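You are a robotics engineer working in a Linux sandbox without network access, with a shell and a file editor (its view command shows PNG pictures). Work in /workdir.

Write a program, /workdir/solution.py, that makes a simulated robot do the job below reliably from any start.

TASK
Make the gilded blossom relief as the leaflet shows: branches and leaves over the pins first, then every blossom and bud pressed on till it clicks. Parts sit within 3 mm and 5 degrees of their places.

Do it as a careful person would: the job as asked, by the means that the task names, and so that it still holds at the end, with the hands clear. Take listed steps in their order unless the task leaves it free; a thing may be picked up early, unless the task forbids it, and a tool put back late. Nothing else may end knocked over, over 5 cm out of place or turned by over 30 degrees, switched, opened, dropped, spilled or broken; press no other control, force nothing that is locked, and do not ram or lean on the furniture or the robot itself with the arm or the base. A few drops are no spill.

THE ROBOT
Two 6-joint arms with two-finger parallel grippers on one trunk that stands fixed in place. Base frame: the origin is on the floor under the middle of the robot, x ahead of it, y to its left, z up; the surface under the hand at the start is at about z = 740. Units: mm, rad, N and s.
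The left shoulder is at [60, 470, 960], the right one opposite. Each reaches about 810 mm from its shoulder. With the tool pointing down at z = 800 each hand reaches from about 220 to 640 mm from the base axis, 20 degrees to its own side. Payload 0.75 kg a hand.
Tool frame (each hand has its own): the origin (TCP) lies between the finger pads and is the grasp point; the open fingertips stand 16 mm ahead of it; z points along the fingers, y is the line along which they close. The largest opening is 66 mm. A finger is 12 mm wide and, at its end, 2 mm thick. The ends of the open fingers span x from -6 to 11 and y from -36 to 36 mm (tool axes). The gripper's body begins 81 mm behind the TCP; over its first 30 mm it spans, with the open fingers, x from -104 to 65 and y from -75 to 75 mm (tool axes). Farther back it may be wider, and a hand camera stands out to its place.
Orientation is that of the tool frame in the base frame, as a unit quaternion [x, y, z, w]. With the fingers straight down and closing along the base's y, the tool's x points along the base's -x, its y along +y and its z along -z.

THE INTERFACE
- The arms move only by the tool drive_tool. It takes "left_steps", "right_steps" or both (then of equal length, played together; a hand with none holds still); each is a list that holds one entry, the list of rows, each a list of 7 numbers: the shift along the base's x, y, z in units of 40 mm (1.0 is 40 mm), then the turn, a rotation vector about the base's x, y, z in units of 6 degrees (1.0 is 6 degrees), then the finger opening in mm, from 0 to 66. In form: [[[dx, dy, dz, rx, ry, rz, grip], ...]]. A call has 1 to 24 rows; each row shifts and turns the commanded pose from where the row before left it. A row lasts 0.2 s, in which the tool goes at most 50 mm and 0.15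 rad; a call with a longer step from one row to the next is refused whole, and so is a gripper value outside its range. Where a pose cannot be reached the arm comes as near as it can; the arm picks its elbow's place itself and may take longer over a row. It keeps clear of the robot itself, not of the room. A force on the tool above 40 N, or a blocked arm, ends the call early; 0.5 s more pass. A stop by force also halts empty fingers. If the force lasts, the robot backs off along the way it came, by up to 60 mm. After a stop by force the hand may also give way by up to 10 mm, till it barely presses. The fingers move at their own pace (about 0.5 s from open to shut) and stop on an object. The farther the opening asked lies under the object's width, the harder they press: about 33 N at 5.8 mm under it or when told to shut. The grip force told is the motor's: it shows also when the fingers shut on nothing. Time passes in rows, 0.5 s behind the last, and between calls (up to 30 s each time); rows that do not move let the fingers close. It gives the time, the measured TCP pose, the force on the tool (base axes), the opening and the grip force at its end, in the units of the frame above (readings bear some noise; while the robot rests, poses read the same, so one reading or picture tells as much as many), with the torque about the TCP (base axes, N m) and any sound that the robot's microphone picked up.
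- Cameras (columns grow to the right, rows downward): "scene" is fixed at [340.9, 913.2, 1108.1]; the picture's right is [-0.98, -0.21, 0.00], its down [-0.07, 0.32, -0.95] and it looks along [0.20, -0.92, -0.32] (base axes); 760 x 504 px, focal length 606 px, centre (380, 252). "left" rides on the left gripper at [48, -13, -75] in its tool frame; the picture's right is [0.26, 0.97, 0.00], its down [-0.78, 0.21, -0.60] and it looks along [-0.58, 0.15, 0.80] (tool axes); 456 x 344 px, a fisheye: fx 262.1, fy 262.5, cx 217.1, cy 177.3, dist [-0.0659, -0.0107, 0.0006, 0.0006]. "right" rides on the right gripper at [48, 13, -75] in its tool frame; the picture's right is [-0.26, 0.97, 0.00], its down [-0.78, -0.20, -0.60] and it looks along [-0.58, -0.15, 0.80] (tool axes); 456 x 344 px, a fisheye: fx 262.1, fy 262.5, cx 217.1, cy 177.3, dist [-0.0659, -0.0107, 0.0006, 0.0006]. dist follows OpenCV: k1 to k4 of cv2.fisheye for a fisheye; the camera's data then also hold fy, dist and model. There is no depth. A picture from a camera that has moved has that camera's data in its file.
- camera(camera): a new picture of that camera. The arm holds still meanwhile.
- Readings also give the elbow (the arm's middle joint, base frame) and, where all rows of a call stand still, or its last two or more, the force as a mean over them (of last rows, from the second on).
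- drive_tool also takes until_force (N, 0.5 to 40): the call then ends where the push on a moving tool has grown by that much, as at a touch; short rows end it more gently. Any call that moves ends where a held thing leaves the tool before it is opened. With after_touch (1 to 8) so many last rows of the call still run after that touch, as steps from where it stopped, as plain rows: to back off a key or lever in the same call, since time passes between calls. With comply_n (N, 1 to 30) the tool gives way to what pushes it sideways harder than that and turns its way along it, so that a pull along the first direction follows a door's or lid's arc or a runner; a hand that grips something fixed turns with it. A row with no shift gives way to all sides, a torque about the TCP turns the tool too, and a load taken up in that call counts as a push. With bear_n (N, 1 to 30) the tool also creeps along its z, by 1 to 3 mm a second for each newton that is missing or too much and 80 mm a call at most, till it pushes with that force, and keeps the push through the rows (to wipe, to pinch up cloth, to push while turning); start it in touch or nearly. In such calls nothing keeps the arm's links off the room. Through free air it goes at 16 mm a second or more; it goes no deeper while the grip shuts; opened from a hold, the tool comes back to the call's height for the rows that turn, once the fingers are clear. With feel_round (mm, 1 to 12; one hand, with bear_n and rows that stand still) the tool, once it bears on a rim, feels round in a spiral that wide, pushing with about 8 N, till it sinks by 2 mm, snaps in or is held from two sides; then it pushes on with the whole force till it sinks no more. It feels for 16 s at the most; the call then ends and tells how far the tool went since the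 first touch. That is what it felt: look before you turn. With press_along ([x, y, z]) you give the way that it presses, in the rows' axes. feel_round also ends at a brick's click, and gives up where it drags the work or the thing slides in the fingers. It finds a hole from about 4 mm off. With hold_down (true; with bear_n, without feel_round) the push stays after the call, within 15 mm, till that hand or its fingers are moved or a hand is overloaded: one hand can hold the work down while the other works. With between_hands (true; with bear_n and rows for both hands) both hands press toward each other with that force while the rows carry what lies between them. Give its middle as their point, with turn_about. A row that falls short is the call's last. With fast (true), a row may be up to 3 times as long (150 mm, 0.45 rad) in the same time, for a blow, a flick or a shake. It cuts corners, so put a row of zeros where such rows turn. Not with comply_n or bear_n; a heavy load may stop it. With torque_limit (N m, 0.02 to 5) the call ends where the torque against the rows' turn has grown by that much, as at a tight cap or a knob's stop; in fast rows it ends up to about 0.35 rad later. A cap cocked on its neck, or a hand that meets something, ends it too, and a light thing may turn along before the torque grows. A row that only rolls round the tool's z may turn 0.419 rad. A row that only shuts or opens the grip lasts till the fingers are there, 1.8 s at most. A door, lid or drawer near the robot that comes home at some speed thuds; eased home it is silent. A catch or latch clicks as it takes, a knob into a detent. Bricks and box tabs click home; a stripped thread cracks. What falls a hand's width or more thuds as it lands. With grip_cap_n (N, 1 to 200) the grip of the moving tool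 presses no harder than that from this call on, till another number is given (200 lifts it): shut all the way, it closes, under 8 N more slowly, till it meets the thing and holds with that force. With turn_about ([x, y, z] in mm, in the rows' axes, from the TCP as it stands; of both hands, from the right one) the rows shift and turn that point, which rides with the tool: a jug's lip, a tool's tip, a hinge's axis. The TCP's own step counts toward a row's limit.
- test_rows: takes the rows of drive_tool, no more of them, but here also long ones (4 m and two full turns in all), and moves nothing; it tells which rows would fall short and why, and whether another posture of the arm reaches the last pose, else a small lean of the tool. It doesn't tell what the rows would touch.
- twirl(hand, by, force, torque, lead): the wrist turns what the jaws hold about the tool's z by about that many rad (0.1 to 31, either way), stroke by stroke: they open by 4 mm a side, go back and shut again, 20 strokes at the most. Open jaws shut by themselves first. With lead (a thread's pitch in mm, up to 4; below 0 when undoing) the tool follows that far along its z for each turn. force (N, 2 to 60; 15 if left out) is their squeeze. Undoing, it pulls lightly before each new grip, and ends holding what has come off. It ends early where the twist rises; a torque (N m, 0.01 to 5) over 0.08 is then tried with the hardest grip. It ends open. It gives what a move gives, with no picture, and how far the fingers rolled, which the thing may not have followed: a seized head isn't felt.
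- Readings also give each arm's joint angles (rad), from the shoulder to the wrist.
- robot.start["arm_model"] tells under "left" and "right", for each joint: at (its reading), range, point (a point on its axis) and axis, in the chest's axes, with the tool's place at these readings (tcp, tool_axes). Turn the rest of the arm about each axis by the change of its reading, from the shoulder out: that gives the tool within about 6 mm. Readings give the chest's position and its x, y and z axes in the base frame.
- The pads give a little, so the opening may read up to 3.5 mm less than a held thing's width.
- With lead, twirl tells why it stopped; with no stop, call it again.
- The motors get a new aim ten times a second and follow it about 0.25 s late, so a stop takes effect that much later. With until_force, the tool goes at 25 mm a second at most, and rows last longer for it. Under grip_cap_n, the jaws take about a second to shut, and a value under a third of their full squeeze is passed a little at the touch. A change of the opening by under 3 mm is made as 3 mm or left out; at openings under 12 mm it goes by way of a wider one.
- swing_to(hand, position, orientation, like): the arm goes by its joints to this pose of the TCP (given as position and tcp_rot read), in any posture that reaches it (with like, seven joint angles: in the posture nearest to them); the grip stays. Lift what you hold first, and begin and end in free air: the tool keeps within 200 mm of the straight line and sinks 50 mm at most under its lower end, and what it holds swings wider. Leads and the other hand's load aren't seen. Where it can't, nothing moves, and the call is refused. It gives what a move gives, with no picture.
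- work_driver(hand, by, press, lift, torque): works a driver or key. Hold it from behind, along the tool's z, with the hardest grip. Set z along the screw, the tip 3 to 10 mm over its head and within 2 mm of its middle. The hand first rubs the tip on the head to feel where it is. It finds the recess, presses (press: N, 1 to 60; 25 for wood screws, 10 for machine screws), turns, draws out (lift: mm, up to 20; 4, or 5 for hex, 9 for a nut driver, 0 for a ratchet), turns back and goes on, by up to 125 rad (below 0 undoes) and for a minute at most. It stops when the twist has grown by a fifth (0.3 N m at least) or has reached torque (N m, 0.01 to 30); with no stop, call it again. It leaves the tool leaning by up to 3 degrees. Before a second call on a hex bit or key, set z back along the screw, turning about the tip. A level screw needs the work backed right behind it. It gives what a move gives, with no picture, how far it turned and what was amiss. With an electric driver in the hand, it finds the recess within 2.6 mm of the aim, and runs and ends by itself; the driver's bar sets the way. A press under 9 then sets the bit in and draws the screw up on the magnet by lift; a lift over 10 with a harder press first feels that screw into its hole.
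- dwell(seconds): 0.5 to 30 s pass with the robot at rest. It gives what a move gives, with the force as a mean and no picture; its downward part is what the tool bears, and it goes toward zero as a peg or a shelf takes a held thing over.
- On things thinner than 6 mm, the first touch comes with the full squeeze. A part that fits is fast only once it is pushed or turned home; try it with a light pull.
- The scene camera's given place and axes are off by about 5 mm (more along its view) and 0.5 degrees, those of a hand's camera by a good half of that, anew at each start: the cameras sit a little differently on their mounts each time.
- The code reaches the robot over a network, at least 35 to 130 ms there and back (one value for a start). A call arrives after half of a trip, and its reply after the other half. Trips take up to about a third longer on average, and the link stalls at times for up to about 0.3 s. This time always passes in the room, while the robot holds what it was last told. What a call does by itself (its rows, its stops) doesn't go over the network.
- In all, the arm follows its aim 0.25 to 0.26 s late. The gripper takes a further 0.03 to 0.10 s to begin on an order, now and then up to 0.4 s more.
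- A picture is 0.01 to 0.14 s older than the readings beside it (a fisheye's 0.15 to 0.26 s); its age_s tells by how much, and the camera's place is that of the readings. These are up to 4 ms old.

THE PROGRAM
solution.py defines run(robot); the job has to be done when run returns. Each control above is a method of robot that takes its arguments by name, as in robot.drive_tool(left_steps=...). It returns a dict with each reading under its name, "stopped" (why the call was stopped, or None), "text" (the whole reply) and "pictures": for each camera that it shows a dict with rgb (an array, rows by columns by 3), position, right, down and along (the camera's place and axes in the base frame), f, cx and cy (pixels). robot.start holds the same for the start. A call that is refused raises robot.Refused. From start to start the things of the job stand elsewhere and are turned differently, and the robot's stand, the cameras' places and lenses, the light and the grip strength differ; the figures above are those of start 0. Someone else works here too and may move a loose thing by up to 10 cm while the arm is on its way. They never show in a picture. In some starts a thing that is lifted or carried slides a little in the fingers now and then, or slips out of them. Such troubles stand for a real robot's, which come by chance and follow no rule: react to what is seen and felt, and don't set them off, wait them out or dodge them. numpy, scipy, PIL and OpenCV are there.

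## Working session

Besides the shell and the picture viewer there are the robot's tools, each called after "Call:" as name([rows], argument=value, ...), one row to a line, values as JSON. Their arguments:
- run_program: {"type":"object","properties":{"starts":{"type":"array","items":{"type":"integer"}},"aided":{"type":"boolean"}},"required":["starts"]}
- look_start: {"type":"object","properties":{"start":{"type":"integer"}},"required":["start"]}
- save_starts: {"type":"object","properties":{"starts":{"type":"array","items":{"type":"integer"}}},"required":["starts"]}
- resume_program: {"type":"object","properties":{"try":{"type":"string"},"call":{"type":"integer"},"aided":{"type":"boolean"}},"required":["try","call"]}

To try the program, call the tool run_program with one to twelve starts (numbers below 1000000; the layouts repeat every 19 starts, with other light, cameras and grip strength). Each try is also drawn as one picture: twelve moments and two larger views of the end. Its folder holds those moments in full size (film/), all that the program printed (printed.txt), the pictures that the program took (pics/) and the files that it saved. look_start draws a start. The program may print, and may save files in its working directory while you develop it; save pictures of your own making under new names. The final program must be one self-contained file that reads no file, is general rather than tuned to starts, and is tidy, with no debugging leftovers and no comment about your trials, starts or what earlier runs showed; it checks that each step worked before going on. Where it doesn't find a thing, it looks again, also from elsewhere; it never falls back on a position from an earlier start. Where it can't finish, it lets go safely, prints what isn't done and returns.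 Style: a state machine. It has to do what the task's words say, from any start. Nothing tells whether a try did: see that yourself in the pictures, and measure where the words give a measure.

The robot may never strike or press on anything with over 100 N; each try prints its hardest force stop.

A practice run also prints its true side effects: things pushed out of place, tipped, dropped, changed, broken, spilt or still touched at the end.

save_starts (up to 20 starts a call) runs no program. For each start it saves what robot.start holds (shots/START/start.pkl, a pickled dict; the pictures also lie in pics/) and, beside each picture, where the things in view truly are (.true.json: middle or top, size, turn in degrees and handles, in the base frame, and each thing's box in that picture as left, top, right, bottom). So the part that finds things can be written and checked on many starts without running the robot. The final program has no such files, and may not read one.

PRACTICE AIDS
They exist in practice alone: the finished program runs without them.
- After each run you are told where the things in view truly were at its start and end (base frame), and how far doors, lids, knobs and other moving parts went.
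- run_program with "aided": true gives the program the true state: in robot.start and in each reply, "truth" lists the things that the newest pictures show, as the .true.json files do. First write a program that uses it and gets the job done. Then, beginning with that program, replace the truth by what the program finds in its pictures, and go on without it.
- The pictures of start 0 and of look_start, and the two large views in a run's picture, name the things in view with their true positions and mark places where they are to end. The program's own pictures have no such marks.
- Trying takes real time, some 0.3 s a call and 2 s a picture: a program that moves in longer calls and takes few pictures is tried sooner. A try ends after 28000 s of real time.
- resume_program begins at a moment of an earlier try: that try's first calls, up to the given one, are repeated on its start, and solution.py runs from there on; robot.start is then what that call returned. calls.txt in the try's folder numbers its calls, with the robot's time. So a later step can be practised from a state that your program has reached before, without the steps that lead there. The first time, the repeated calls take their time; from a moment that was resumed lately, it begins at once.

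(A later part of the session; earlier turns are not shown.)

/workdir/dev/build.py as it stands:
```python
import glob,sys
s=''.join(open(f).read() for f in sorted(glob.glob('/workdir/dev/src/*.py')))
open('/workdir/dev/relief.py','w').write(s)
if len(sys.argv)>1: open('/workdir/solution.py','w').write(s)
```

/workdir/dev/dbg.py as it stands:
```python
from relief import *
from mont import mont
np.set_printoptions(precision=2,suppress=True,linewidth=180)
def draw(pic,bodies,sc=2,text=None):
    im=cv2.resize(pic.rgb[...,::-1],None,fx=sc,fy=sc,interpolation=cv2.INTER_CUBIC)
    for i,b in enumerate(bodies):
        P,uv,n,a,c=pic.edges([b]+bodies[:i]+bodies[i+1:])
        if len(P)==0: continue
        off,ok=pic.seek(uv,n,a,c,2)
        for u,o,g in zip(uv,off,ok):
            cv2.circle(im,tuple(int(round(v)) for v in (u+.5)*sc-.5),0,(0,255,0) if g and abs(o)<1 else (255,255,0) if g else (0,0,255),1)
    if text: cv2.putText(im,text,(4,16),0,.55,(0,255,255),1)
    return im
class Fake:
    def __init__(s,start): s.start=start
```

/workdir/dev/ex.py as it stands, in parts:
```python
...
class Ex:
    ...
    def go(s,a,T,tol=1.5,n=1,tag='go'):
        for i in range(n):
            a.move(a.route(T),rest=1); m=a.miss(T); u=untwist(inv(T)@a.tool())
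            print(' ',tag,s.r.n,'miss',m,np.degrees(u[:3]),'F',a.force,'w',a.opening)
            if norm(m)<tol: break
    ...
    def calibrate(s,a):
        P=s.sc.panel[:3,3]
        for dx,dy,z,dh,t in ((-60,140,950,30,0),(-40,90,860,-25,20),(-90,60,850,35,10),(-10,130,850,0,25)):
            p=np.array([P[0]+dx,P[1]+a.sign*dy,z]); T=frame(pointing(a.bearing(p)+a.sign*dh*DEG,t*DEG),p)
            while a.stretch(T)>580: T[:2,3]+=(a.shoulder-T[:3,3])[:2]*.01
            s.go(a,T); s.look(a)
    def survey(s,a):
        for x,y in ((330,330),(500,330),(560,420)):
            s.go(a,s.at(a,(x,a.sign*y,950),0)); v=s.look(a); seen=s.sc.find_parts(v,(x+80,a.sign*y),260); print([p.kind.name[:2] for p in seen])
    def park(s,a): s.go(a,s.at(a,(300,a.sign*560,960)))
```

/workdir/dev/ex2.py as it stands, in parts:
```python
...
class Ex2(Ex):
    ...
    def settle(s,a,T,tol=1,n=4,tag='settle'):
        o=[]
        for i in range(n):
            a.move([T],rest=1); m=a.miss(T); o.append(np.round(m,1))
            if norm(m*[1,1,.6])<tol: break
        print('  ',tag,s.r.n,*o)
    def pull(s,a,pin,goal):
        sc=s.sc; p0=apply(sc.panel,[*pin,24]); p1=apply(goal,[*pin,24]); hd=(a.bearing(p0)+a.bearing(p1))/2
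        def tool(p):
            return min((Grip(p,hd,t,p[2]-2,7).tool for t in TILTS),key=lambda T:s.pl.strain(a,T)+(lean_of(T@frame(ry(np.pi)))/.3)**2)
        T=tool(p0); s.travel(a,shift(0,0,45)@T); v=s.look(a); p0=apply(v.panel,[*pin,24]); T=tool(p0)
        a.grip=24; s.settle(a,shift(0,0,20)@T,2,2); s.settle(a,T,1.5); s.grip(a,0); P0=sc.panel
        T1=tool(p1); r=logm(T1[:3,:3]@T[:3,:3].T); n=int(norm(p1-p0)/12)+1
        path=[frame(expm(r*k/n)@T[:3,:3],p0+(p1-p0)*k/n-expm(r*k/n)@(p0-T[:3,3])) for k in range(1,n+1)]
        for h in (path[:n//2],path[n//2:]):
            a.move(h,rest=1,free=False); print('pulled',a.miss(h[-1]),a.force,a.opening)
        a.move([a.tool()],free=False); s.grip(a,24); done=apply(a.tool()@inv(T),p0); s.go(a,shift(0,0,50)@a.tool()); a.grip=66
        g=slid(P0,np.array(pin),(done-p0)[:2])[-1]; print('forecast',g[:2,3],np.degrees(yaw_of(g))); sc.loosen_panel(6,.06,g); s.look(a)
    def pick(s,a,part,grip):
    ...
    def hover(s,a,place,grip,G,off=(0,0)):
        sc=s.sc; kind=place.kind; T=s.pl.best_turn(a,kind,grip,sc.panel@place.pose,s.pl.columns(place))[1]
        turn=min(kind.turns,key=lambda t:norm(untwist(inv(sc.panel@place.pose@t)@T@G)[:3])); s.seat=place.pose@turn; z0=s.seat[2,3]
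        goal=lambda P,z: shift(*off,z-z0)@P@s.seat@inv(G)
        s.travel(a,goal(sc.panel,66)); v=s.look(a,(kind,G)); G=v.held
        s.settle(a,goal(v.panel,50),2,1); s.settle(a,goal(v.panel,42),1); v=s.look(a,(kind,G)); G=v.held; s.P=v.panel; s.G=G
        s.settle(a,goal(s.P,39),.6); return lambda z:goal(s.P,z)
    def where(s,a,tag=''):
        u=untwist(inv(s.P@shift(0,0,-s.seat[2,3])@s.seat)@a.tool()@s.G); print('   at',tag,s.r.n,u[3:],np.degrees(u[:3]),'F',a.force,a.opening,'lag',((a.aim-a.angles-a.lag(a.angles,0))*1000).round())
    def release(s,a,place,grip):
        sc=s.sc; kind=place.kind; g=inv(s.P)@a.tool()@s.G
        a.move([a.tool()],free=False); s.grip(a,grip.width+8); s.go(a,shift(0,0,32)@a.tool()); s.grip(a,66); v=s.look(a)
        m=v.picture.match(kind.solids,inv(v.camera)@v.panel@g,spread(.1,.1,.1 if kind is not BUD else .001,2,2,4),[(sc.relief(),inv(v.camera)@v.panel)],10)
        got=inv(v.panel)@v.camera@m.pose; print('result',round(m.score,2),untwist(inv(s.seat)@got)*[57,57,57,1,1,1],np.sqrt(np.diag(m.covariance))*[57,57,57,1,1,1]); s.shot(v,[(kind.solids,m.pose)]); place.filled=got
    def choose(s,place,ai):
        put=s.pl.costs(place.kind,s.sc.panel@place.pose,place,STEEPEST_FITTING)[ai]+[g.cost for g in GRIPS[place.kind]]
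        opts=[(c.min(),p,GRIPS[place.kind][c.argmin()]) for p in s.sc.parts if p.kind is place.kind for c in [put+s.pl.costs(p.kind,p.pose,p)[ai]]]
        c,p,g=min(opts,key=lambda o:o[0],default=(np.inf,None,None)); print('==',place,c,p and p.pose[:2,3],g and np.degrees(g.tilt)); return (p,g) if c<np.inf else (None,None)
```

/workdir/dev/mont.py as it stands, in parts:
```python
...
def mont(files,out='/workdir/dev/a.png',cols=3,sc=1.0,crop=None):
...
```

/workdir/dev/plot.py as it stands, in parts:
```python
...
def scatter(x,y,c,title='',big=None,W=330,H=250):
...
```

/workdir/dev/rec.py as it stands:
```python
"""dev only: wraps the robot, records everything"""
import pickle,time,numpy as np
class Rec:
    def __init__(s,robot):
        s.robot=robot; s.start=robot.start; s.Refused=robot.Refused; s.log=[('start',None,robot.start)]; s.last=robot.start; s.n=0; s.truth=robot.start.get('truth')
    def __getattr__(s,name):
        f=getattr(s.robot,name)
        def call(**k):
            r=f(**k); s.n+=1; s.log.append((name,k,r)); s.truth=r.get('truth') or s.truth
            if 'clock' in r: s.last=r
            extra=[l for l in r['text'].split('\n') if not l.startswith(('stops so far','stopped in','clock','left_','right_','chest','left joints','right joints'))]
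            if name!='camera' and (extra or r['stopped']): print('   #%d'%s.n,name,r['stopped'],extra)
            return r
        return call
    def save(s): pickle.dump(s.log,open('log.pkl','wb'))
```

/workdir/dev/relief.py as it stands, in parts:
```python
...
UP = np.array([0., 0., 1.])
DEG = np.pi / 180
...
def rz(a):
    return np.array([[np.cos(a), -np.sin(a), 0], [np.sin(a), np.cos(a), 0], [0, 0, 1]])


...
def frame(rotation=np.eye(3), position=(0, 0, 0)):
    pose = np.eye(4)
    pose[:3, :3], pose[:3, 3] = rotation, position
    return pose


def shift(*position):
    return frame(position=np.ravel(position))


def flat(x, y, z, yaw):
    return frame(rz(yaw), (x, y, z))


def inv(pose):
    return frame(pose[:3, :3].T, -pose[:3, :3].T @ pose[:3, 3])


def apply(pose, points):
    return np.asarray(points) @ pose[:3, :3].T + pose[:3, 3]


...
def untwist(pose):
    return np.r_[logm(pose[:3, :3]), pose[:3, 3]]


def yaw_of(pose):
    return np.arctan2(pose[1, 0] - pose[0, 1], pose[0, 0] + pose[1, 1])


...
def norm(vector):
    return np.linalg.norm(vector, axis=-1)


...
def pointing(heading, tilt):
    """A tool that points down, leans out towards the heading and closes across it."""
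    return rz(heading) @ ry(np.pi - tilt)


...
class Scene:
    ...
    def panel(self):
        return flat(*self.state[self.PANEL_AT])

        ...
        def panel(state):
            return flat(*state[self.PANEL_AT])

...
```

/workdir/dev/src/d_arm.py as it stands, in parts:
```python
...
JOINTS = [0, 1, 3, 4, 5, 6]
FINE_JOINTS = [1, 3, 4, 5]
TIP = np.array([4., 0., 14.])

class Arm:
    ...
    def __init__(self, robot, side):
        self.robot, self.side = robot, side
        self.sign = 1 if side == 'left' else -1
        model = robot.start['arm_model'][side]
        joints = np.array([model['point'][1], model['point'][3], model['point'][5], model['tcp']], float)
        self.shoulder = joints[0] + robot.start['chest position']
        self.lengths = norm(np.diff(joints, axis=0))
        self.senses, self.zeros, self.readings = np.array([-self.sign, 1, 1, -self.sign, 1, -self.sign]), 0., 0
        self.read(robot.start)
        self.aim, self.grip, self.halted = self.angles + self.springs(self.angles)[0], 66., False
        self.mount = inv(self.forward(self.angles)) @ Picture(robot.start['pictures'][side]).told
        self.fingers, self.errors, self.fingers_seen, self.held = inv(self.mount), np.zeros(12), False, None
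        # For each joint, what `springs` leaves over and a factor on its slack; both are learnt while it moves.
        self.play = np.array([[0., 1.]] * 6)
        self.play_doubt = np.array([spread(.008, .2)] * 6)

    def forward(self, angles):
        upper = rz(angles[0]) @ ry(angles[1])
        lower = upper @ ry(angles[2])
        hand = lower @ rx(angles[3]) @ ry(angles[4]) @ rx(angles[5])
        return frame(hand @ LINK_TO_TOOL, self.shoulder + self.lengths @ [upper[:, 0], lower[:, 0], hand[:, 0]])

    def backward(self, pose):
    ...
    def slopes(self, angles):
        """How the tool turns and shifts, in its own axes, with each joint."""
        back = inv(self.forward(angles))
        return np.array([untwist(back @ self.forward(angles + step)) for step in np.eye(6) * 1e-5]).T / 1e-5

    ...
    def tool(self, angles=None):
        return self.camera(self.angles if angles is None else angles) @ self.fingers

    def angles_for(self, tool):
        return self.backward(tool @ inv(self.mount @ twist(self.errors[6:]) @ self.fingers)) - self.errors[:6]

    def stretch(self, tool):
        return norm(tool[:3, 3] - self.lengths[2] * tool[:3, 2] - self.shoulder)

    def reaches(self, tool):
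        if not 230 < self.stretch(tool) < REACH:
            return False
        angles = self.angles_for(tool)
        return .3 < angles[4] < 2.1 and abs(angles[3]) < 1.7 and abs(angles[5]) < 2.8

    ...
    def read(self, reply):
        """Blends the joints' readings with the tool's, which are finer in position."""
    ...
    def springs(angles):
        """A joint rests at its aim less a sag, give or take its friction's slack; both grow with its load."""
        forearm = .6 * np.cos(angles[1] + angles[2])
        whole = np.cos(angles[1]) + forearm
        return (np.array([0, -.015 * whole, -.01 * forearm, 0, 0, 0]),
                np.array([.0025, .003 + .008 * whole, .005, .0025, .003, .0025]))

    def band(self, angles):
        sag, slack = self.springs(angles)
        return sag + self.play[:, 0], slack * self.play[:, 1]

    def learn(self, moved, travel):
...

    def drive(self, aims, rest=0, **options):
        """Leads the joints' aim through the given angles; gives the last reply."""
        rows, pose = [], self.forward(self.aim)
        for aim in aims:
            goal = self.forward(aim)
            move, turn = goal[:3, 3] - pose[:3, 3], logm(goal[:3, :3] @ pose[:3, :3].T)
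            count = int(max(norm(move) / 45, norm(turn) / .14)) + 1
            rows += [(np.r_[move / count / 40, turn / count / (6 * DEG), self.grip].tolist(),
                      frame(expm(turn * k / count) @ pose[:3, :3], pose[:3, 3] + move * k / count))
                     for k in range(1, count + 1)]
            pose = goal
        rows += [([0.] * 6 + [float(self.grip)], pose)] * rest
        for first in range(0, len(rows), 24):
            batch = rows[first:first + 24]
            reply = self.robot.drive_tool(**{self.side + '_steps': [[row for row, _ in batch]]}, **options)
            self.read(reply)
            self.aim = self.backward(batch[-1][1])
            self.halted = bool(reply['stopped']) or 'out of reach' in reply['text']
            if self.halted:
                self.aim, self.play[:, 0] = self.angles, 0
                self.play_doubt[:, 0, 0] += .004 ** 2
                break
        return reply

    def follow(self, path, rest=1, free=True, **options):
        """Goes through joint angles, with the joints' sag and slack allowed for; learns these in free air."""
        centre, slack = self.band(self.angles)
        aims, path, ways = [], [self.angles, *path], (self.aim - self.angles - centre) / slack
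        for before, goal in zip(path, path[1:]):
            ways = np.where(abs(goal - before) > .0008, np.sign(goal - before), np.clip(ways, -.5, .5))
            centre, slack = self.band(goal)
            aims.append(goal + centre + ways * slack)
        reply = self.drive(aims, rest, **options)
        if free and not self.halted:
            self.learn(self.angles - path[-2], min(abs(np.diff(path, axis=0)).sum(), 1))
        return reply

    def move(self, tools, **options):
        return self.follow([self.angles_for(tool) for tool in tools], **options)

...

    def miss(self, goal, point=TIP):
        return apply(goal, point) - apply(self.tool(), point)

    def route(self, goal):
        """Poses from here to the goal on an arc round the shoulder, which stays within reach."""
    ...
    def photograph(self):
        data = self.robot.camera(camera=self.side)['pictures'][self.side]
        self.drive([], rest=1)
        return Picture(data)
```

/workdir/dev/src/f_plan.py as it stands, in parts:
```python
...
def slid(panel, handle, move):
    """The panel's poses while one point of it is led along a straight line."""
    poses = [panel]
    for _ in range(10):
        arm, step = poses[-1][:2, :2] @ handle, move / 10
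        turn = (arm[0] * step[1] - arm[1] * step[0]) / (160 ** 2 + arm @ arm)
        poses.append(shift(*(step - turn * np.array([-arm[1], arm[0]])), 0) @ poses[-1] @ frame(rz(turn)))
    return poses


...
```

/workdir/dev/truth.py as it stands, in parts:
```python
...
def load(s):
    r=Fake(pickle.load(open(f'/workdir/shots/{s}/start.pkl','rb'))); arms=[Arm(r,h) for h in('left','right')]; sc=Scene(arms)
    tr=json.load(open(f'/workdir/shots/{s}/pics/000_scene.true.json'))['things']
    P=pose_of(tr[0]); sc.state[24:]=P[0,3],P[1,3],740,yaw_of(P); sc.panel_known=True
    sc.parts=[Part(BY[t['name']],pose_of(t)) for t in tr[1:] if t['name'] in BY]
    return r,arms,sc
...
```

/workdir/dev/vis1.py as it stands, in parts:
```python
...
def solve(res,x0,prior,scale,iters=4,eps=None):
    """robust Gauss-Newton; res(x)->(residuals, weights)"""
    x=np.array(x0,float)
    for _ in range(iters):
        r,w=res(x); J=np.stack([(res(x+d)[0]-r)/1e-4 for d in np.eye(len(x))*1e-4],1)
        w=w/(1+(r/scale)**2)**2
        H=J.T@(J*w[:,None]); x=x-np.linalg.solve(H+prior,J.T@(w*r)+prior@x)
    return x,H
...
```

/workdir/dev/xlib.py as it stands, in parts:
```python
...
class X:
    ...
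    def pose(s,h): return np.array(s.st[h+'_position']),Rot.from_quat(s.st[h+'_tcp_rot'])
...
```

Call:
run_program(starts=[7], aided=true)

```text
start 7: the program ran to its end; ended at 325 s after 271 calls; force stops 0; side effects: none; picture: runs/013_start7/film.png
truly, at the start (base frame, mm): gilded panel middle [495.0, 49.0, 758.0], turned -89.0 degrees; thick branch middle [436.0, 299.0, 744.0], turned -121.0 degrees; long branch middle [595.0, 317.0, 744.0], turned -124.0 degrees; forked branch middle [385.0, 481.0, 744.0], turned -89.0 degrees; bent branch middle [524.0, 327.0, 744.0], turned -112.0 degrees; leaf rosette middle [677.0, 100.0, 744.0], turned -59.0 degrees; leaf rosette middle [662.0, 250.0, 744.0], turned -88.0 degrees; leaf rosette middle [695.0, 389.0, 744.0], turned -69.0 degrees; white blossom middle [409.0, -205.0, 747.0], turned -92.0 degrees; white blossom middle [519.0, -253.0, 747.0], turned -42.0 degrees; white blossom middle [703.0, -312.0, 747.0], turned -50.0 degrees; white blossom middle [430.0, -340.0, 747.0], turned 8.0 degrees; white blossom middle [650.0, -221.0, 747.0], turned 48.0 degrees; pink blossom middle [369.0, -262.0, 747.0], turned 100.0 degrees; pink blossom middle [488.0, -348.0, 747.0], turned 107.0 degrees; pink blossom middle [510.0, -141.0, 747.0], turned 132.0 degrees
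truly, at the end (base frame, mm): gilded panel middle [495.0, 49.0, 758.0], turned -89.0 degrees; thick branch middle [436.0, 299.0, 744.0], turned -121.0 degrees; long branch middle [595.0, 317.0, 744.0], turned -124.0 degrees; forked branch middle [385.0, 481.0, 744.0], turned -89.0 degrees; bent branch middle [524.0, 327.0, 744.0], turned -112.0 degrees; leaf rosette middle [677.0, 100.0, 744.0], turned -59.0 degrees; leaf rosette middle [662.0, 250.0, 744.0], turned -88.0 degrees; leaf rosette middle [695.0, 389.0, 744.0], turned -69.0 degrees; white blossom middle [409.0, -205.0, 747.0], turned -92.0 degrees; white blossom middle [519.0, -253.0, 747.0], turned -42.0 degrees; white blossom middle [703.0, -312.0, 747.0], turned -50.0 degrees; white blossom middle [430.0, -340.0, 747.0], turned 8.0 degrees; white blossom middle [650.0, -221.0, 747.0], turned 48.0 degrees; pink blossom middle [369.0, -262.0, 747.0], turned 100.0 degrees; pink blossom middle [488.0, -348.0, 747.0], turned 107.0 degrees; pink blossom middle [510.0, -141.0, 747.0], turned 132.0 degrees
  go 1 miss [0.23 0.57 1.09] [-0.05  0.    0.  ] F [4.1 0.3 1.5] w 66.0
0 2 0 -1 -6 -6 -6 -6 -17 -17 -17 -17 -17 -19 -19 -19 -19 -30 -30 -30 -30 -30 -30 -30 -30 -30 -30 -41 -42 -42 -42 -42 -42 -42 -42 -42 -46 -46 -46 -46 -46 -46 -46 -48 -48 -58 -58
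45 2 0 -2 -1 -1 -1 -1 -1 -1 -7 -7 -7 -7 -11 -11 -14 -14 -13 -14 -20 -20 -20 -21 -20 -20 -21 -21 -27 -27 -27 -27 -27 -27 -39 -40 -40 -39 -39 -39 -39 -39 -39 -44 -44 -44 -44
0 2 60 2 4 10 14 5 3 3 7 -3 -9 3 -7 2 3 -10 -11 -9 -6 -12 -7 -3 -23 -14 -22 -12 -18 -12 -23 -23 -16 -26 -17 -20 -26 -30 -28 -22 -35 -30 -39 -26 -26 -31 -39
0 1 0 0 0 0 0 0 6 7 7 6 6 6 7 7 7 6 6 7 22 22 23 24 24 24 24 24 24 24 26 26 26 26 29 29 29 29 36 36 36 35 35 36 37 37 37
0 1 60 1 -7 -2 3 3 5 10 5 3 5 9 8 10 6 8 14 12 13 17 15 20 19 20 26 31 24 24 26 24 27 27 27 27 34 34 38 38 34 33 38 40 43 43 40
0 0 0 -0 -0 0 -0 8 8 8 8 8 8 8 9 9 18 19 19 18 18 19 19 19 28 28 28 28 28 28 28 29 38 38 38 38 38 38 39 47 47 47 47 47 47 47 47
```

```bash
cd /workdir/dev; cat > ../solution.py <<'E'
import sys; sys.path.insert(0,'/workdir/dev')
from ex import *
import pickle
def run(robot):
    x=Ex(robot); D=[]; a=x.R; x.park(x.L); b=45*DEG
    T=frame(pointing(b,10*DEG),a.shoulder+[570*np.cos(b),570*np.sin(b),-100]); a.move(a.route(T))
    def rec(tag,r): D.append((tag,a.aim,a.angles,a.force,np.array(r['right_ft_torque']),np.array(r['right_mean force']) if 'right_mean force' in r else a.force))
    for js in ([5],[4],[0]):
        for i in range(30):
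            d=np.zeros(6); d[js]=.001; rec(js[0],a.drive([a.aim+d],2))
    for tag,v in ((6,rz(b)[:,0]*.25),(7,rz(b)[:,1]*.4),(8,-UP*.6)):
        for i in range(30): rec(tag,a.drive([a.backward(shift(v)@a.forward(a.aim))],2))
    pickle.dump(D,open('D.pkl','wb'))
E
cat > t3.py <<'E'
import pickle,numpy as np,glob; from plot import *; from dbg import *
D=pickle.load(open(sorted(glob.glob('../runs/*/D.pkl'))[-1],'rb')); o=[]; a=Arm(Fake(pickle.load(open('../shots/7/start.pkl','rb'))),'right')
KP=np.array([43,265,227,10,37,10.]); E=[]
for tag,aim,q,f,t,mf in D:
    R=a.forward(q)[:3,:3]; tau=a.slopes(q).T@np.r_[R.T@t,R.T@f/1000]; E.append(q-tau/KP)
E=np.array(E); A=np.array([d[1] for d in D]); Q=np.array([d[2] for d in D]); n=len(D)
for j in range(6):
    y=np.r_[Q[:,j]-A[:,j],E[:,j]-A[:,j]]*1000
    o.append(scatter(np.r_[:n,:n],y,['r']*n+['b']*n,'j%d red q-aim, blue (aim from torque)-aim'%j,[True]*2*n,W=720,H=270))
mont(o,cols=2)
E
```

```text
(no output)
```

Call:
run_program(starts=[7], aided=true)

```text
start 7: the program ran to its end; ended at 231 s after 182 calls; force stops 0; side effects: none; picture: runs/014_start7/film.png
truly, at the start (base frame, mm): gilded panel middle [495.0, 49.0, 758.0], turned -89.0 degrees; thick branch middle [436.0, 299.0, 744.0], turned -121.0 degrees; long branch middle [595.0, 317.0, 744.0], turned -124.0 degrees; forked branch middle [385.0, 481.0, 744.0], turned -89.0 degrees; bent branch middle [524.0, 327.0, 744.0], turned -112.0 degrees; leaf rosette middle [677.0, 100.0, 744.0], turned -59.0 degrees; leaf rosette middle [662.0, 250.0, 744.0], turned -88.0 degrees; leaf rosette middle [695.0, 389.0, 744.0], turned -69.0 degrees; white blossom middle [409.0, -205.0, 747.0], turned -92.0 degrees; white blossom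 middle [519.0, -253.0, 747.0], turned -42.0 degrees; white blossom middle [703.0, -312.0, 747.0], turned -50.0 degrees; white blossom middle [430.0, -340.0, 747.0], turned 8.0 degrees; white blossom middle [650.0, -221.0, 747.0], turned 48.0 degrees; pink blossom middle [369.0, -262.0, 747.0], turned 100.0 degrees; pink blossom middle [488.0, -348.0, 747.0], turned 107.0 degrees; pink blossom middle [510.0, -141.0, 747.0], turned 132.0 degrees
truly, at the end (base frame, mm): gilded panel middle [495.0, 49.0, 758.0], turned -89.0 degrees; thick branch middle [436.0, 299.0, 744.0], turned -121.0 degrees; long branch middle [595.0, 317.0, 744.0], turned -124.0 degrees; forked branch middle [385.0, 481.0, 744.0], turned -89.0 degrees; bent branch middle [524.0, 327.0, 744.0], turned -112.0 degrees; leaf rosette middle [677.0, 100.0, 744.0], turned -59.0 degrees; leaf rosette middle [662.0, 250.0, 744.0], turned -88.0 degrees; leaf rosette middle [695.0, 389.0, 744.0], turned -69.0 degrees; white blossom middle [409.0, -205.0, 747.0], turned -92.0 degrees; white blossom middle [519.0, -253.0, 747.0], turned -42.0 degrees; white blossom middle [703.0, -312.0, 747.0], turned -50.0 degrees; white blossom middle [430.0, -340.0, 747.0], turned 8.0 degrees; white blossom middle [650.0, -221.0, 747.0], turned 48.0 degrees; pink blossom middle [369.0, -262.0, 747.0], turned 100.0 degrees; pink blossom middle [488.0, -348.0, 747.0], turned 107.0 degrees; pink blossom middle [510.0, -141.0, 747.0], turned 132.0 degrees
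  go 1 miss [-0.26  0.04  0.81] [-0.22  0.1   0.24] F [ 3.  -0.1  1.3] w 66.0
```

```bash
cd /workdir/dev; python3 t3.py
```

```text
(no output)
```

View /workdir/dev/a.png

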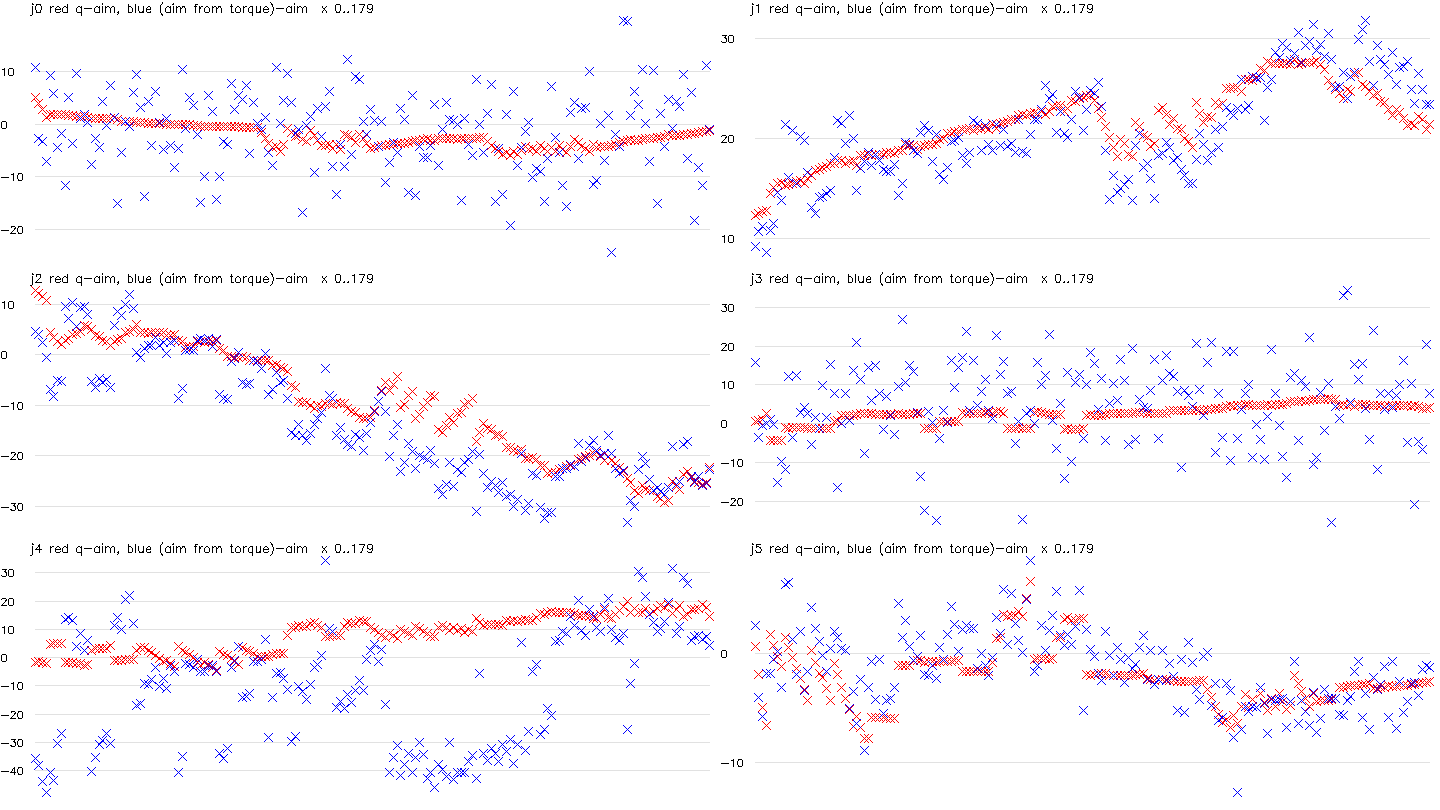

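```bash
cd /workdir/dev; sed -n 176,188p ../runs/010_start7/printed.txt | cut -c1-150; python3 - <<'E'
import pickle
log=pickle.load(open('../runs/010_start7/log.pkl','rb'))
for n in (182,183,184,185): r=log[n][2]; print(n,r['clock'],r['left_position'],r['left_tcp_rot'],r['left_wrist_force'],[[round(v*s,1) for v,s in zip(row,[40]*3+[6]*3+[1])] for row in log[n][1]['left_steps'][0]])
E
```

```text
   at 23 181 [ 3.89 -4.38 34.49] [-0.83 -0.94  0.04] F [-4.1  4.6 19.7] 33.3 lag [ 3. 33. 12. -8. -5.  9.]
   at 19 182 [ 5.05 -5.74 33.11] [-1.18 -1.29  0.1 ] F [-3.6  2.8 22.2] 33.3 lag [ 3. 37. 12. -6. -0.  9.]
   #183 drive_tool None ['the left tool went since the first touch: [-0.9, -1.7, -0.3]']
   at felt 183 [ 3.7  -7.28 33.01] [-0.58 -0.6   1.95] F [ 7.8 -8.3  4.7] 33.3 lag [ 14.  33.  25. -59. -17.  98.]
  grip 185 42.3 0.0
  go 186 miss [ 2.62  5.21 -8.63] [-0.61  0.47 -1.04] F [ 0.6 -0.4 -4.8] w 42.3
  grip 187 66.0 0.1
 panel 0.91 764 local [-0.05  0.05  0.06] [-0.08  0.18  0.89] [364.21  23.21 739.53 -62.87] [-0.33  0.   -0.05  0.36 -0.61 -2.73]
result 0.17 [-6.93 10.71  6.61  1.79 -9.71  9.78] [1.43 1.66 1.19 0.83 0.98 1.49]
== leaf rosette at (85, 0) 8.723769032207688 [664.68 246.27] 25.0
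  travel 189 miss [-0.6   0.58  1.57] [-0.34 -0.51 -0.21] F [-10.8   3.6   1.2] w 66.0
  refit 0.9 181 [-0.26  1.13 -0.99] [0.14 0.17 0.32]
   settle 191 [ 2.1  0.9 -2.2]
182 237.2 [413.1, 66.9, 790.5] [0.514, 0.827, -0.11, 0.198] [-3.6, 2.8, 22.2] [[-0.0, 0.2, -4.0, -0.0, 0.0, 0.0, 0.0], [0.0, 0.0, 0.0, 0.0, 0.0, 0.0, 0.0]]
183 254.1 [411.9, 65.3, 790.4] [0.501, 0.837, -0.105, 0.192] [7.8, -8.3, 4.7] [[0.0, 0.0, 0.0, 0.0, 0.0, 0.0, 0.0], [0.0, 0.0, 0.0, 0.0, 0.0, 0.0, 0.0]]
184 254.9 [405.9, 63.4, 791.5] [0.493, 0.845, -0.098, 0.182] [-0.3, 0.2, -3.9] [[5.7, -11.0, 22.9, -1.4, -1.3, 1.9, 0.0]]
185 255.9 [405.3, 62.3, 792.3] [0.495, 0.844, -0.1, 0.181] [1.1, -1.0, -4.0] [[0.0, 0.0, 0.0, 0.0, 0.0, 0.0, 42.0]]
```

```bash
cd /workdir/dev; python3 - <<'E'
s=open('src/d_arm.py').read()
s=s.replace("FINE_JOINTS = [1, 3, 4, 5]\n","")
a=s.index("        # For each joint, what `springs`"); b=s.index("    def forward")
s=s[:a]+"\n"+s[b:]
a=s.index("    def band("); b=s.index("    def drive(")
s=s[:a]+'''    def learn(self, before):
        """After a move in free air, a joint that went has used up its slack; that tells where its aim is."""
        sag, slack = self.springs(self.angles)
        moved, lag = self.angles - before, self.aim - self.angles - sag
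        self.aim = self.angles + sag + np.clip(lag + np.where(abs(moved) > .0015, np.sign(moved), 0), -slack, slack)

'''+s[b:]
s=s.replace("""                self.aim, self.play[:, 0] = self.angles, 0
                self.play_doubt[:, 0, 0] += .004 ** 2
""","""                self.aim = self.angles
""")
a=s.index("    def follow("); b=s.index("    def miss(")
s=s[:a]+'''    def move(self, tools, free=True, **options):
        """Goes through true tool poses, with the joints' sag and slack allowed for."""
        aims, path = [], [self.angles] + [self.angles_for(tool) for tool in tools]
        for before, goal in zip(path, path[1:]):
            sag, slack = self.springs(goal)
            aims.append(goal + sag + slack * np.clip((goal - before) / .003, -1, 1))
        reply = self.drive(aims, 1, **options)
        if free and not self.halted:
            self.learn(path[-2])
        return reply

    def nudge(self, step, point=TIP, free=True, **options):
        """Shifts a point of the tool a little. The aim isn't turned, as the arm follows turns only in jerks."""
        slopes, turn, before = self.slopes(self.angles), self.tool()[:3, :3], self.angles
        effect = turn @ (slopes[3:] + np.cross(slopes[:3].T, point).T)
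        cause = np.linalg.solve(slopes, np.vstack([np.zeros((3, 3)), turn.T]))
        sag, slack = self.springs(self.angles)
        lag, order = np.clip(self.aim - self.angles - sag, -slack, slack), np.zeros(3)
        for _ in range(100):
            wound = lag + cause @ order
            order += .4 * (step - effect @ (wound - np.clip(wound, -slack, slack)))
        reply = self.drive([self.backward(shift(order) @ self.forward(self.aim))], 1, **options)
        if free and not self.halted:
            self.learn(before)
        return reply

'''+s[b:]
open('src/d_arm.py','w').write(s)
s=open('ex.py').read().replace("a.move(a.route(T),rest=1)","a.move(a.route(T))"); open('ex.py','w').write(s)
E
python3 build.py
cat > ../solution.py <<'E'
import sys; sys.path.insert(0,'/workdir/dev')
from ex import *
import pickle
def run(robot):
    x=Ex(robot); rng=np.random.default_rng(2); np.set_printoptions(precision=1); D=[]; S=[]
    for a,b_ in ((x.R,x.L),(x.L,x.R)):
      x.park(b_)
      for i in range(10):
        while True:
            r=rng.uniform(400,680); b=-a.sign*rng.uniform(20,65)*DEG; p=a.shoulder+[r*np.cos(b),r*np.sin(b),-130]
            T=frame(pointing(b+rng.uniform(-.3,.3),rng.choice([0,0,18,25])*DEG),p)
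            if a.reaches(T) and a.stretch(T)>(555 if i%2 else 300): break
        a.move(a.route(shift(0,0,28)@T)); o=[a.miss(shift(0,0,28)@T)]; T=shift(*rng.normal(0,1,2),0)@T
        g=shift(0,0,14)@T; a.move([g]); o.append(a.miss(g))
        for dz in (8,5,'cam',3,2,2,0,-3,-6,-10):
            if dz=='cam': a.photograph(); T=shift(*rng.normal(0,.5,2),0)@T; continue
            g=shift(0,0,dz)@T; a.nudge(a.miss(g)); o.append(a.miss(g))
        o=np.array(o)@rz(b); D.append(o); S.append(a.stretch(T))
        if i<4: print(round(a.stretch(T)),*o,'lean %.1f'%np.degrees(norm(untwist(inv(g)@a.tool())[:3])))
    D=np.array(D); S=np.array(S)
    for k in (S<555,S>=555): print(np.sqrt(np.mean(np.square(D[k]),0)).T); print('mean',D[k].mean(0).T[[0,2]])
E
```

```text
(no output)
```

Call:
run_program(starts=[7], aided=true)

```text
start 7: the program ran to its end; ended at 285 s after 262 calls; force stops 0; side effects: none; picture: runs/015_start7/film.png
truly, at the start (base frame, mm): gilded panel middle [495.0, 49.0, 758.0], turned -89.0 degrees; thick branch middle [436.0, 299.0, 744.0], turned -121.0 degrees; long branch middle [595.0, 317.0, 744.0], turned -124.0 degrees; forked branch middle [385.0, 481.0, 744.0], turned -89.0 degrees; bent branch middle [524.0, 327.0, 744.0], turned -112.0 degrees; leaf rosette middle [677.0, 100.0, 744.0], turned -59.0 degrees; leaf rosette middle [662.0, 250.0, 744.0], turned -88.0 degrees; leaf rosette middle [695.0, 389.0, 744.0], turned -69.0 degrees; white blossom middle [409.0, -205.0, 747.0], turned -92.0 degrees; white blossom middle [519.0, -253.0, 747.0], turned -42.0 degrees; white blossom middle [703.0, -312.0, 747.0], turned -50.0 degrees; white blossom middle [430.0, -340.0, 747.0], turned 8.0 degrees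; white blossom middle [650.0, -221.0, 747.0], turned 48.0 degrees; pink blossom middle [369.0, -262.0, 747.0], turned 100.0 degrees; pink blossom middle [488.0, -348.0, 747.0], turned 107.0 degrees; pink blossom middle [510.0, -141.0, 747.0], turned 132.0 degrees
truly, at the end (base frame, mm): gilded panel middle [495.0, 49.0, 758.0], turned -89.0 degrees; thick branch middle [436.0, 299.0, 744.0], turned -121.0 degrees; long branch middle [595.0, 317.0, 744.0], turned -124.0 degrees; forked branch middle [385.0, 481.0, 744.0], turned -89.0 degrees; bent branch middle [524.0, 327.0, 744.0], turned -112.0 degrees; leaf rosette middle [677.0, 100.0, 744.0], turned -59.0 degrees; leaf rosette middle [662.0, 250.0, 744.0], turned -88.0 degrees; leaf rosette middle [695.0, 389.0, 744.0], turned -69.0 degrees; white blossom middle [409.0, -205.0, 747.0], turned -92.0 degrees; white blossom middle [519.0, -253.0, 747.0], turned -42.0 degrees; white blossom middle [430.0, -340.0, 747.0], turned 8.0 degrees; white blossom middle [650.0, -221.0, 747.0], turned 48.0 degrees; pink blossom middle [369.0, -262.0, 747.0], turned 100.0 degrees; pink blossom middle [488.0, -348.0, 747.0], turned 107.0 degrees; pink blossom middle [510.0, -141.0, 747.0], turned 132.0 degrees; pink blossom middle [640.0, -279.0, 747.0], turned -176.0 degrees
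  go 1 miss [0.4 0.1 1.3] [-0.2 -0.   0.2] F [4.1 0.2 1.3] w 66.0
481 [ 1.7 -0.3  2.4] [-1.5  0.3  0.4] [-0.9  0.4 -1.5] [-0.3  0.3 -1. ] [-0.4  0.5 -0.4] [ 0.6 -0.8  0.7] [ 1.2 -0.8  1.4] [ 0.5 -0.7 -0.5] [0.5 0.2 0.3] [-0.2  0.2 -0.2] [-1.6  0.2 -0.9] lean 1.0
581 [ 1.6 -3.6  0.9] [-0.8  5.9 -0.1] [-0.3 -2.9 -1. ] [-0.6  0.8 -0.1] [-0.3  0.5  0.1] [-0.3  0.3 -0.4] [-0.  -0.9  0.3] [ 0.5 -1.   1.1] [1.5 0.4 0.7] [0.1 0.5 0.7] [ 0.4  0.2 -0.6] lean 0.7
567 [-0.4  1.1  3.1] [ 0.8 -1.6 -1. ] [ 0.2 -1.5 -1.6] [-0.7  0.7 -1.1] [0.8 1.  1.5] [ 0.  -0.5  0.7] [ 0.2 -0.4  0.7] [ 0.1 -0.4 -1.3] [ 0.2 -0.4  1.2] [-1.1  0.5 -1.1] [-1.6  0.4 -2.8] lean 0.3
579 [1.5 2.9 3. ] [-2.  -1.4 -3.5] [ 0.7 -2.1  1. ] [ 1.4 -0.   1.7] [0.1 0.2 0.7] [ 0.   0.2 -0.3] [-0.1  0.2 -0.3] [ 0.3  0.1 -0.8] [ 0.1 -0.2  0. ] [-0.3  0.1  1. ] [ 0.5 -0.  -0.3] lean 0.6
  go 132 miss [-0.8 -3.2  0.7] [0.1 0.  0.1] F [ 4.6 -2.1  0. ] w 66.0
529 [0.8 3.8 2.3] [-1.3 -4.6 -0.9] [-0.6  2.3 -0.3] [-0.5 -1.3 -0.2] [0.2 0.3 0.4] [ 1.3 -0.1  1.3] [ 0.7 -0.4 -0.7] [-1.1  0.6 -0.3] [ 0.7 -0.6  0.3] [-0.5 -0.2 -1.6] [-0.3 -0.1 -0.1] lean 0.6
570 [-0.1  3.9  0.6] [-0.5 -4.3 -1. ] [-0.2  1.1 -1.3] [ 0.7 -1.1  2.2] [-0.6  0.4 -0.1] [-0.4  0.5 -0.9] [ 0.6 -0.5  1.2] [-0.2  0.  -0.2] [-0.1  0.4  0. ] [-0.6  0.6 -1.3] [0.7 0.  0.7] lean 0.4
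588 [0.9 1.2 3.1] [-1.8 -0.4 -2. ] [ 1.6 -0.3  3.2] [-0.7 -0.1 -2.2] [-0.5  0.1 -0.9] [ 1.2 -0.   1.6] [ 1.2 -0.   1.7] [-1.5  0.2 -2.2] [ 0.1 -0.2  0.5] [ 0.1 -0.2 -0.1] [-0.4  0.1 -2.2] lean 0.5
576 [-0.2  1.7  1.2] [ 2.7 -3.7  0.8] [-1.6  1.4 -1.5] [ 0.5 -0.   0.9] [ 0.1 -0.2 -0.2] [-0.8  0.5  0.1] [-1.   0.5 -1.8] [-0.8  0.3 -1.7] [-0.1 -0.2 -0.1] [ 1.6 -0.5  2.3] [ 0.4 -0.1  1.8] lean 0.9
[[1.6 1.1 0.5 0.3 1.  1.  0.5 0.9 1.1 0.6 0.8]
 [1.9 2.1 1.1 0.9 0.5 0.3 0.5 0.4 0.6 0.4 0.3]
 [3.2 1.8 0.8 0.5 0.9 0.9 0.7 0.7 1.  0.8 0.6]]
mean [[ 0.5 -0.5 -0.3 -0.1  0.6  0.7  0.2 -0.6 -0.6 -0.4 -0.2]
 [ 1.4 -1.4  0.1 -0.2  0.6  0.4  0.3 -0.4 -0.5 -0.6 -0. ]]
[[1.9 1.3 0.9 0.8 0.6 0.6 0.8 0.6 0.6 0.7 0.8]
 [3.1 3.6 1.5 0.7 0.6 0.4 0.5 0.4 0.3 0.4 0.3]
 [2.2 1.8 1.9 1.4 1.7 1.  1.4 1.  1.2 1.1 1.9]]
mean [[ 1.4 -0.4 -0.1  0.  -0.1 -0.2  0.3  0.  -0.  -0.  -0. ]
 [ 1.6 -0.2  0.4  0.2 -0.5 -0.3  0.5 -0.4 -0.2  0.3 -0.7]]
```

```bash
cd /workdir/dev; python3 - <<'E'
s=open('src/d_arm.py').read()
s=s.replace("def learn(self, before):","def learn(self, before, trust):")
s=s.replace("self.aim = self.angles + sag + np.clip(lag + np.where(abs(moved) > .0015, np.sign(moved), 0), -slack, slack)",
"self.aim = self.aim + trust * (np.clip(lag + np.sign(moved) * (abs(moved) > .0015), -slack, slack) - lag)")
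s=s.replace("self.learn(path[-2])","self.learn(path[-2], [.2, .6, .5, .3, .5, .3])").replace("self.learn(before)","self.learn(before, .8)")
s=s.replace("np.array([.0025, .003 + .008 * whole","np.array([.002, .003 + .008 * whole")
open('src/d_arm.py','w').write(s)
s=open('src/f_plan.py').read().replace("160 ** 2","100 ** 2"); open('src/f_plan.py','w').write(s)
s=open('ex2.py').read().replace(",rest=1,free",",free").replace("a.move([T],rest=1); m","(a.move([T]) if norm(a.miss(T))>12 or norm(untwist(inv(T)@a.tool())[:3])>.03 else a.nudge(a.miss(T))); m")
s=s.replace(",'lag',((a.aim-a.angles-a.lag(a.angles,0))*1000).round()","")
s=s.replace("s.settle(a,goal(v.panel,50),2,1); s.settle(a,goal(v.panel,42),1)","s.settle(a,goal(v.panel,50),2,1); s.settle(a,goal(v.panel,43),1.5,2)").replace("s.settle(a,goal(s.P,39),.6)","s.settle(a,goal(s.P,38.5),.7)")
s=s.replace("turn=min(kind.turns,key=lambda t:norm(untwist(inv(sc.panel@place.pose@t)@T@G)[:3]))","turn=frame(rz(round(yaw_of(inv(sc.panel@place.pose)@T@G)/kind.period)*kind.period))")
open('ex2.py','w').write(s)
E
python3 build.py
cat > ../solution.py <<'E'
import sys; sys.path.insert(0,'/workdir/dev')
from ex2 import *
def run(robot):
    x=Ex2(robot); sc=x.sc; a=x.R; rng=np.random.default_rng(0)
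    try:
        x.park(x.L); x.calibrate(a); x.survey(a)
        for p in sc.parts: print(p.kind.name,p.pose[:3,3],np.degrees(yaw_of(p.pose)))
        x.pull(a,(25,-55),flat(325,-10,sc.table,-np.pi/2))
        for k,place in enumerate(sc.places[7:]):
            part,grip=x.choose(place,1)
            if not part: continue
            off=rz(rng.uniform(0,6.3))[:2,0]*[0,1.5,2.5][k%3]
            G=x.pick(a,part,grip); goal=x.hover(a,place,grip,G,off); x.where(a)
            a.nudge(a.miss(goal(35)),free=False); x.where(a,35); t=x.r.last['clock']
            r=a.drive([],rest=2,bear_n=15,feel_round=3.5,press_along=[0,0,-1]); x.where(a,'felt %.0fs'%(r['clock']-t))
            if not a.halted: a.aim=a.angles
            if 'snap' not in r['text'] and apply(inv(x.P)@a.tool()@x.G,[0,0,0])[2]<33.5:
                for i in range(7):
                    r=a.nudge(-UP*3,free=False); x.where(a,'push')
                    if 'snap' in r['text']: break
            x.release(a,place,grip)
    finally: x.r.save()
E
```

```text
(no output)
```

Call:
run_program(starts=[7], aided=true)

```text
start 7: the program ran to its end; ended at 389 s after 290 calls; force stops 0; side effects: none; picture: runs/016_start7/film.png
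truly, at the start (base frame, mm): gilded panel middle [495.0, 49.0, 758.0], turned -89.0 degrees; thick branch middle [436.0, 299.0, 744.0], turned -121.0 degrees; long branch middle [595.0, 317.0, 744.0], turned -124.0 degrees; forked branch middle [385.0, 481.0, 744.0], turned -89.0 degrees; bent branch middle [524.0, 327.0, 744.0], turned -112.0 degrees; leaf rosette middle [677.0, 100.0, 744.0], turned -59.0 degrees; leaf rosette middle [662.0, 250.0, 744.0], turned -88.0 degrees; leaf rosette middle [695.0, 389.0, 744.0], turned -69.0 degrees; white blossom middle [409.0, -205.0, 747.0], turned -92.0 degrees; white blossom middle [519.0, -253.0, 747.0], turned -42.0 degrees; white blossom middle [703.0, -312.0, 747.0], turned -50.0 degrees; white blossom middle [430.0, -340.0, 747.0], turned 8.0 degrees; white blossom middle [650.0, -221.0, 747.0], turned 48.0 degrees; pink blossom middle [369.0, -262.0, 747.0], turned 100.0 degrees; pink blossom middle [488.0, -348.0, 747.0], turned 107.0 degrees; pink blossom middle [510.0, -141.0, 747.0], turned 132.0 degrees
truly, at the end (base frame, mm): gilded panel middle [473.0, 39.0, 758.0], turned -88.0 degrees; thick branch middle [436.0, 299.0, 744.0], turned -121.0 degrees; long branch middle [595.0, 317.0, 744.0], turned -124.0 degrees; forked branch middle [385.0, 481.0, 744.0], turned -89.0 degrees; bent branch middle [524.0, 327.0, 744.0], turned -112.0 degrees; leaf rosette middle [677.0, 100.0, 744.0], turned -59.0 degrees; leaf rosette middle [662.0, 250.0, 744.0], turned -88.0 degrees; leaf rosette middle [695.0, 389.0, 744.0], turned -69.0 degrees; white blossom middle [419.0, 12.0, 777.0], turned -87.0 degrees; white blossom middle [437.0, 82.0, 776.0], turned -15.0 degrees; white blossom middle [703.0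, -312.0, 747.0], turned -50.0 degrees; white blossom middle [430.0, -340.0, 747.0], turned 8.0 degrees; white blossom middle [666.0, -208.0, 747.0], turned 66.0 degrees; pink blossom middle [369.0, -262.0, 747.0], turned 100.0 degrees; pink blossom middle [427.0, -53.0, 777.0], turned 124.0 degrees; pink blossom middle [510.0, -141.0, 747.0], turned 132.0 degrees
lt 0.94 [-0.2   0.15  0.55  0.38  0.09  2.17] [0.46 0.46 0.22 0.2  0.15 0.3 ]
== white blossom at (75, 50) 5.737015834128902 [ 653.32 -226.5 ] 25.0
  travel 251 miss [-3.42  0.65 -5.12] [-0.1  -0.76  0.44] F [-9.7 -3.1  1.5] w 66.0
  refit 0.23 36 [ 0.44  1.04 -0.11] [0.32 0.17 0.47]
   settle 256 [-0.  -2.7 -3.8] [-1.7 -0.7 -4. ] [-0.2 -0.  -0.2]
  refit 0.24 48 [ 0.45 -0.89  0.14] [0.39 0.18 0.4 ]
   settle 260 [1.9 0.3 0.7] [-0.1 -0.4  0.1]
   settle 261 [-0.3 -0.1  0.2]
  grip 262 0.0 22.9
  go 263 miss [0.47 1.32 3.31] [-0.41  0.14 -0.27] F [ 4.4  1.3 -3.6] w 0.0
 held 0.04 5 d [-0.53  0.01 -0.04] [ 0.32  1.71 -0.23] sd [4.48 4.5  5.69 1.58 1.47 1.67]
  travel 266 miss [ 0.32 -1.96 -1.03] [ 0.46 -0.02 -0.08] F [10.3  8.7 -2.1] w 0.0
 held 0.07 7 d [ 0.88 -0.03 -2.09] [1.75 0.64 0.88] sd [4.1  3.68 3.59 2.13 1.25 1.64]
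 panel 0.94 441 local [0.37 0.23 0.12] [-1.91  1.79 -0.69] [451.64  50.73 740.5  -85.2 ] [ 3.12  0.3  -0.75 -1.42  0.15  1.18]
   settle 269 [-0.7 -0.7 -3.8]
   settle 270 [-0.1 -0.2 -0.3]
 held 0.08 10 d [-2.46  3.56  3.2 ] [-1.35  2.39 -1.75] sd [3.05 0.85 4.   1.53 1.52 1.55]
 panel 0.83 397 local [0.27 0.12 0.07] [-1.38  1.02 -1.26] [442.77  58.32 740.41 -84.1 ] [ 4.14  0.34 -0.72 -1.45  0.11  1.16]
   settle 275 [-0.2  2.7  4.4] [1.3 0.5 1.3] [-0.1 -0.2 -0.2]
   at  275 [ 0.28  0.04 38.7 ] [ 0.22  0.15 -0.1 ] F [-3.  -2.4 -1.1] 0.0
   at 35 276 [ 2.03 -0.51 37.3 ] [-0.05 -0.77 -0.14] F [ 5.3  3.8 -0.8] 0.0
   #277 drive_tool None ['the right tool went since the first touch: [0.3, -3.1, -0.1]']
   at felt 19s 277 [ 3.11 -4.12 17.71] [-0.35 -3.31  0.16] F [7.2 7.6 8.5] 0.0
   at push 278 [ 2.31 -4.12 17.83] [-0.31 -2.9   0.16] F [-3.9 -2.9  8.6] 0.0
   at push 279 [ 2.51 -4.21 17.56] [-0.39 -2.88  0.23] F [-6.6 -5.  13.6] 0.0
   at push 280 [ 3.87 -4.78 17.88] [-0.44 -3.03  0.14] F [-8.  -6.6 14.1] 0.0
   at push 281 [ 4.51 -4.95 17.92] [-0.49 -3.22  0.13] F [-6.9 -5.  15.6] 0.0
   at push 282 [ 6.09 -5.44 17.69] [-0.61 -3.54  0.13] F [-6.1 -5.7 17.9] 0.0
   at push 283 [ 6.98 -5.92 17.64] [-0.68 -3.78  0.09] F [-9.5 -7.7 20.5] 0.0
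   at push 284 [ 8.76 -6.25 17.67] [-0.83 -4.14  0.16] F [-9.5 -8.7 21.5] 0.0
  grip 286 41.2 0.0
  go 287 miss [2.81 4.2  4.49] [ 0.24  1.27 -0.2 ] F [ 5.6  3.8 -4.4] w 42.1
  grip 288 66.0 0.0
 panel 0.78 284 local [0.18 0.17 0.08] [-2.48 -0.18 -0.18] [438.26  62.26 740.59 -83.52] [ 4.67  0.36 -0.67 -1.47  0.05  1.14]
result 0.03 [  0.66  -5.16   0.13   8.42  -7.   -12.07] [4.95 5.43 5.7  1.76 1.03 2.27]
```

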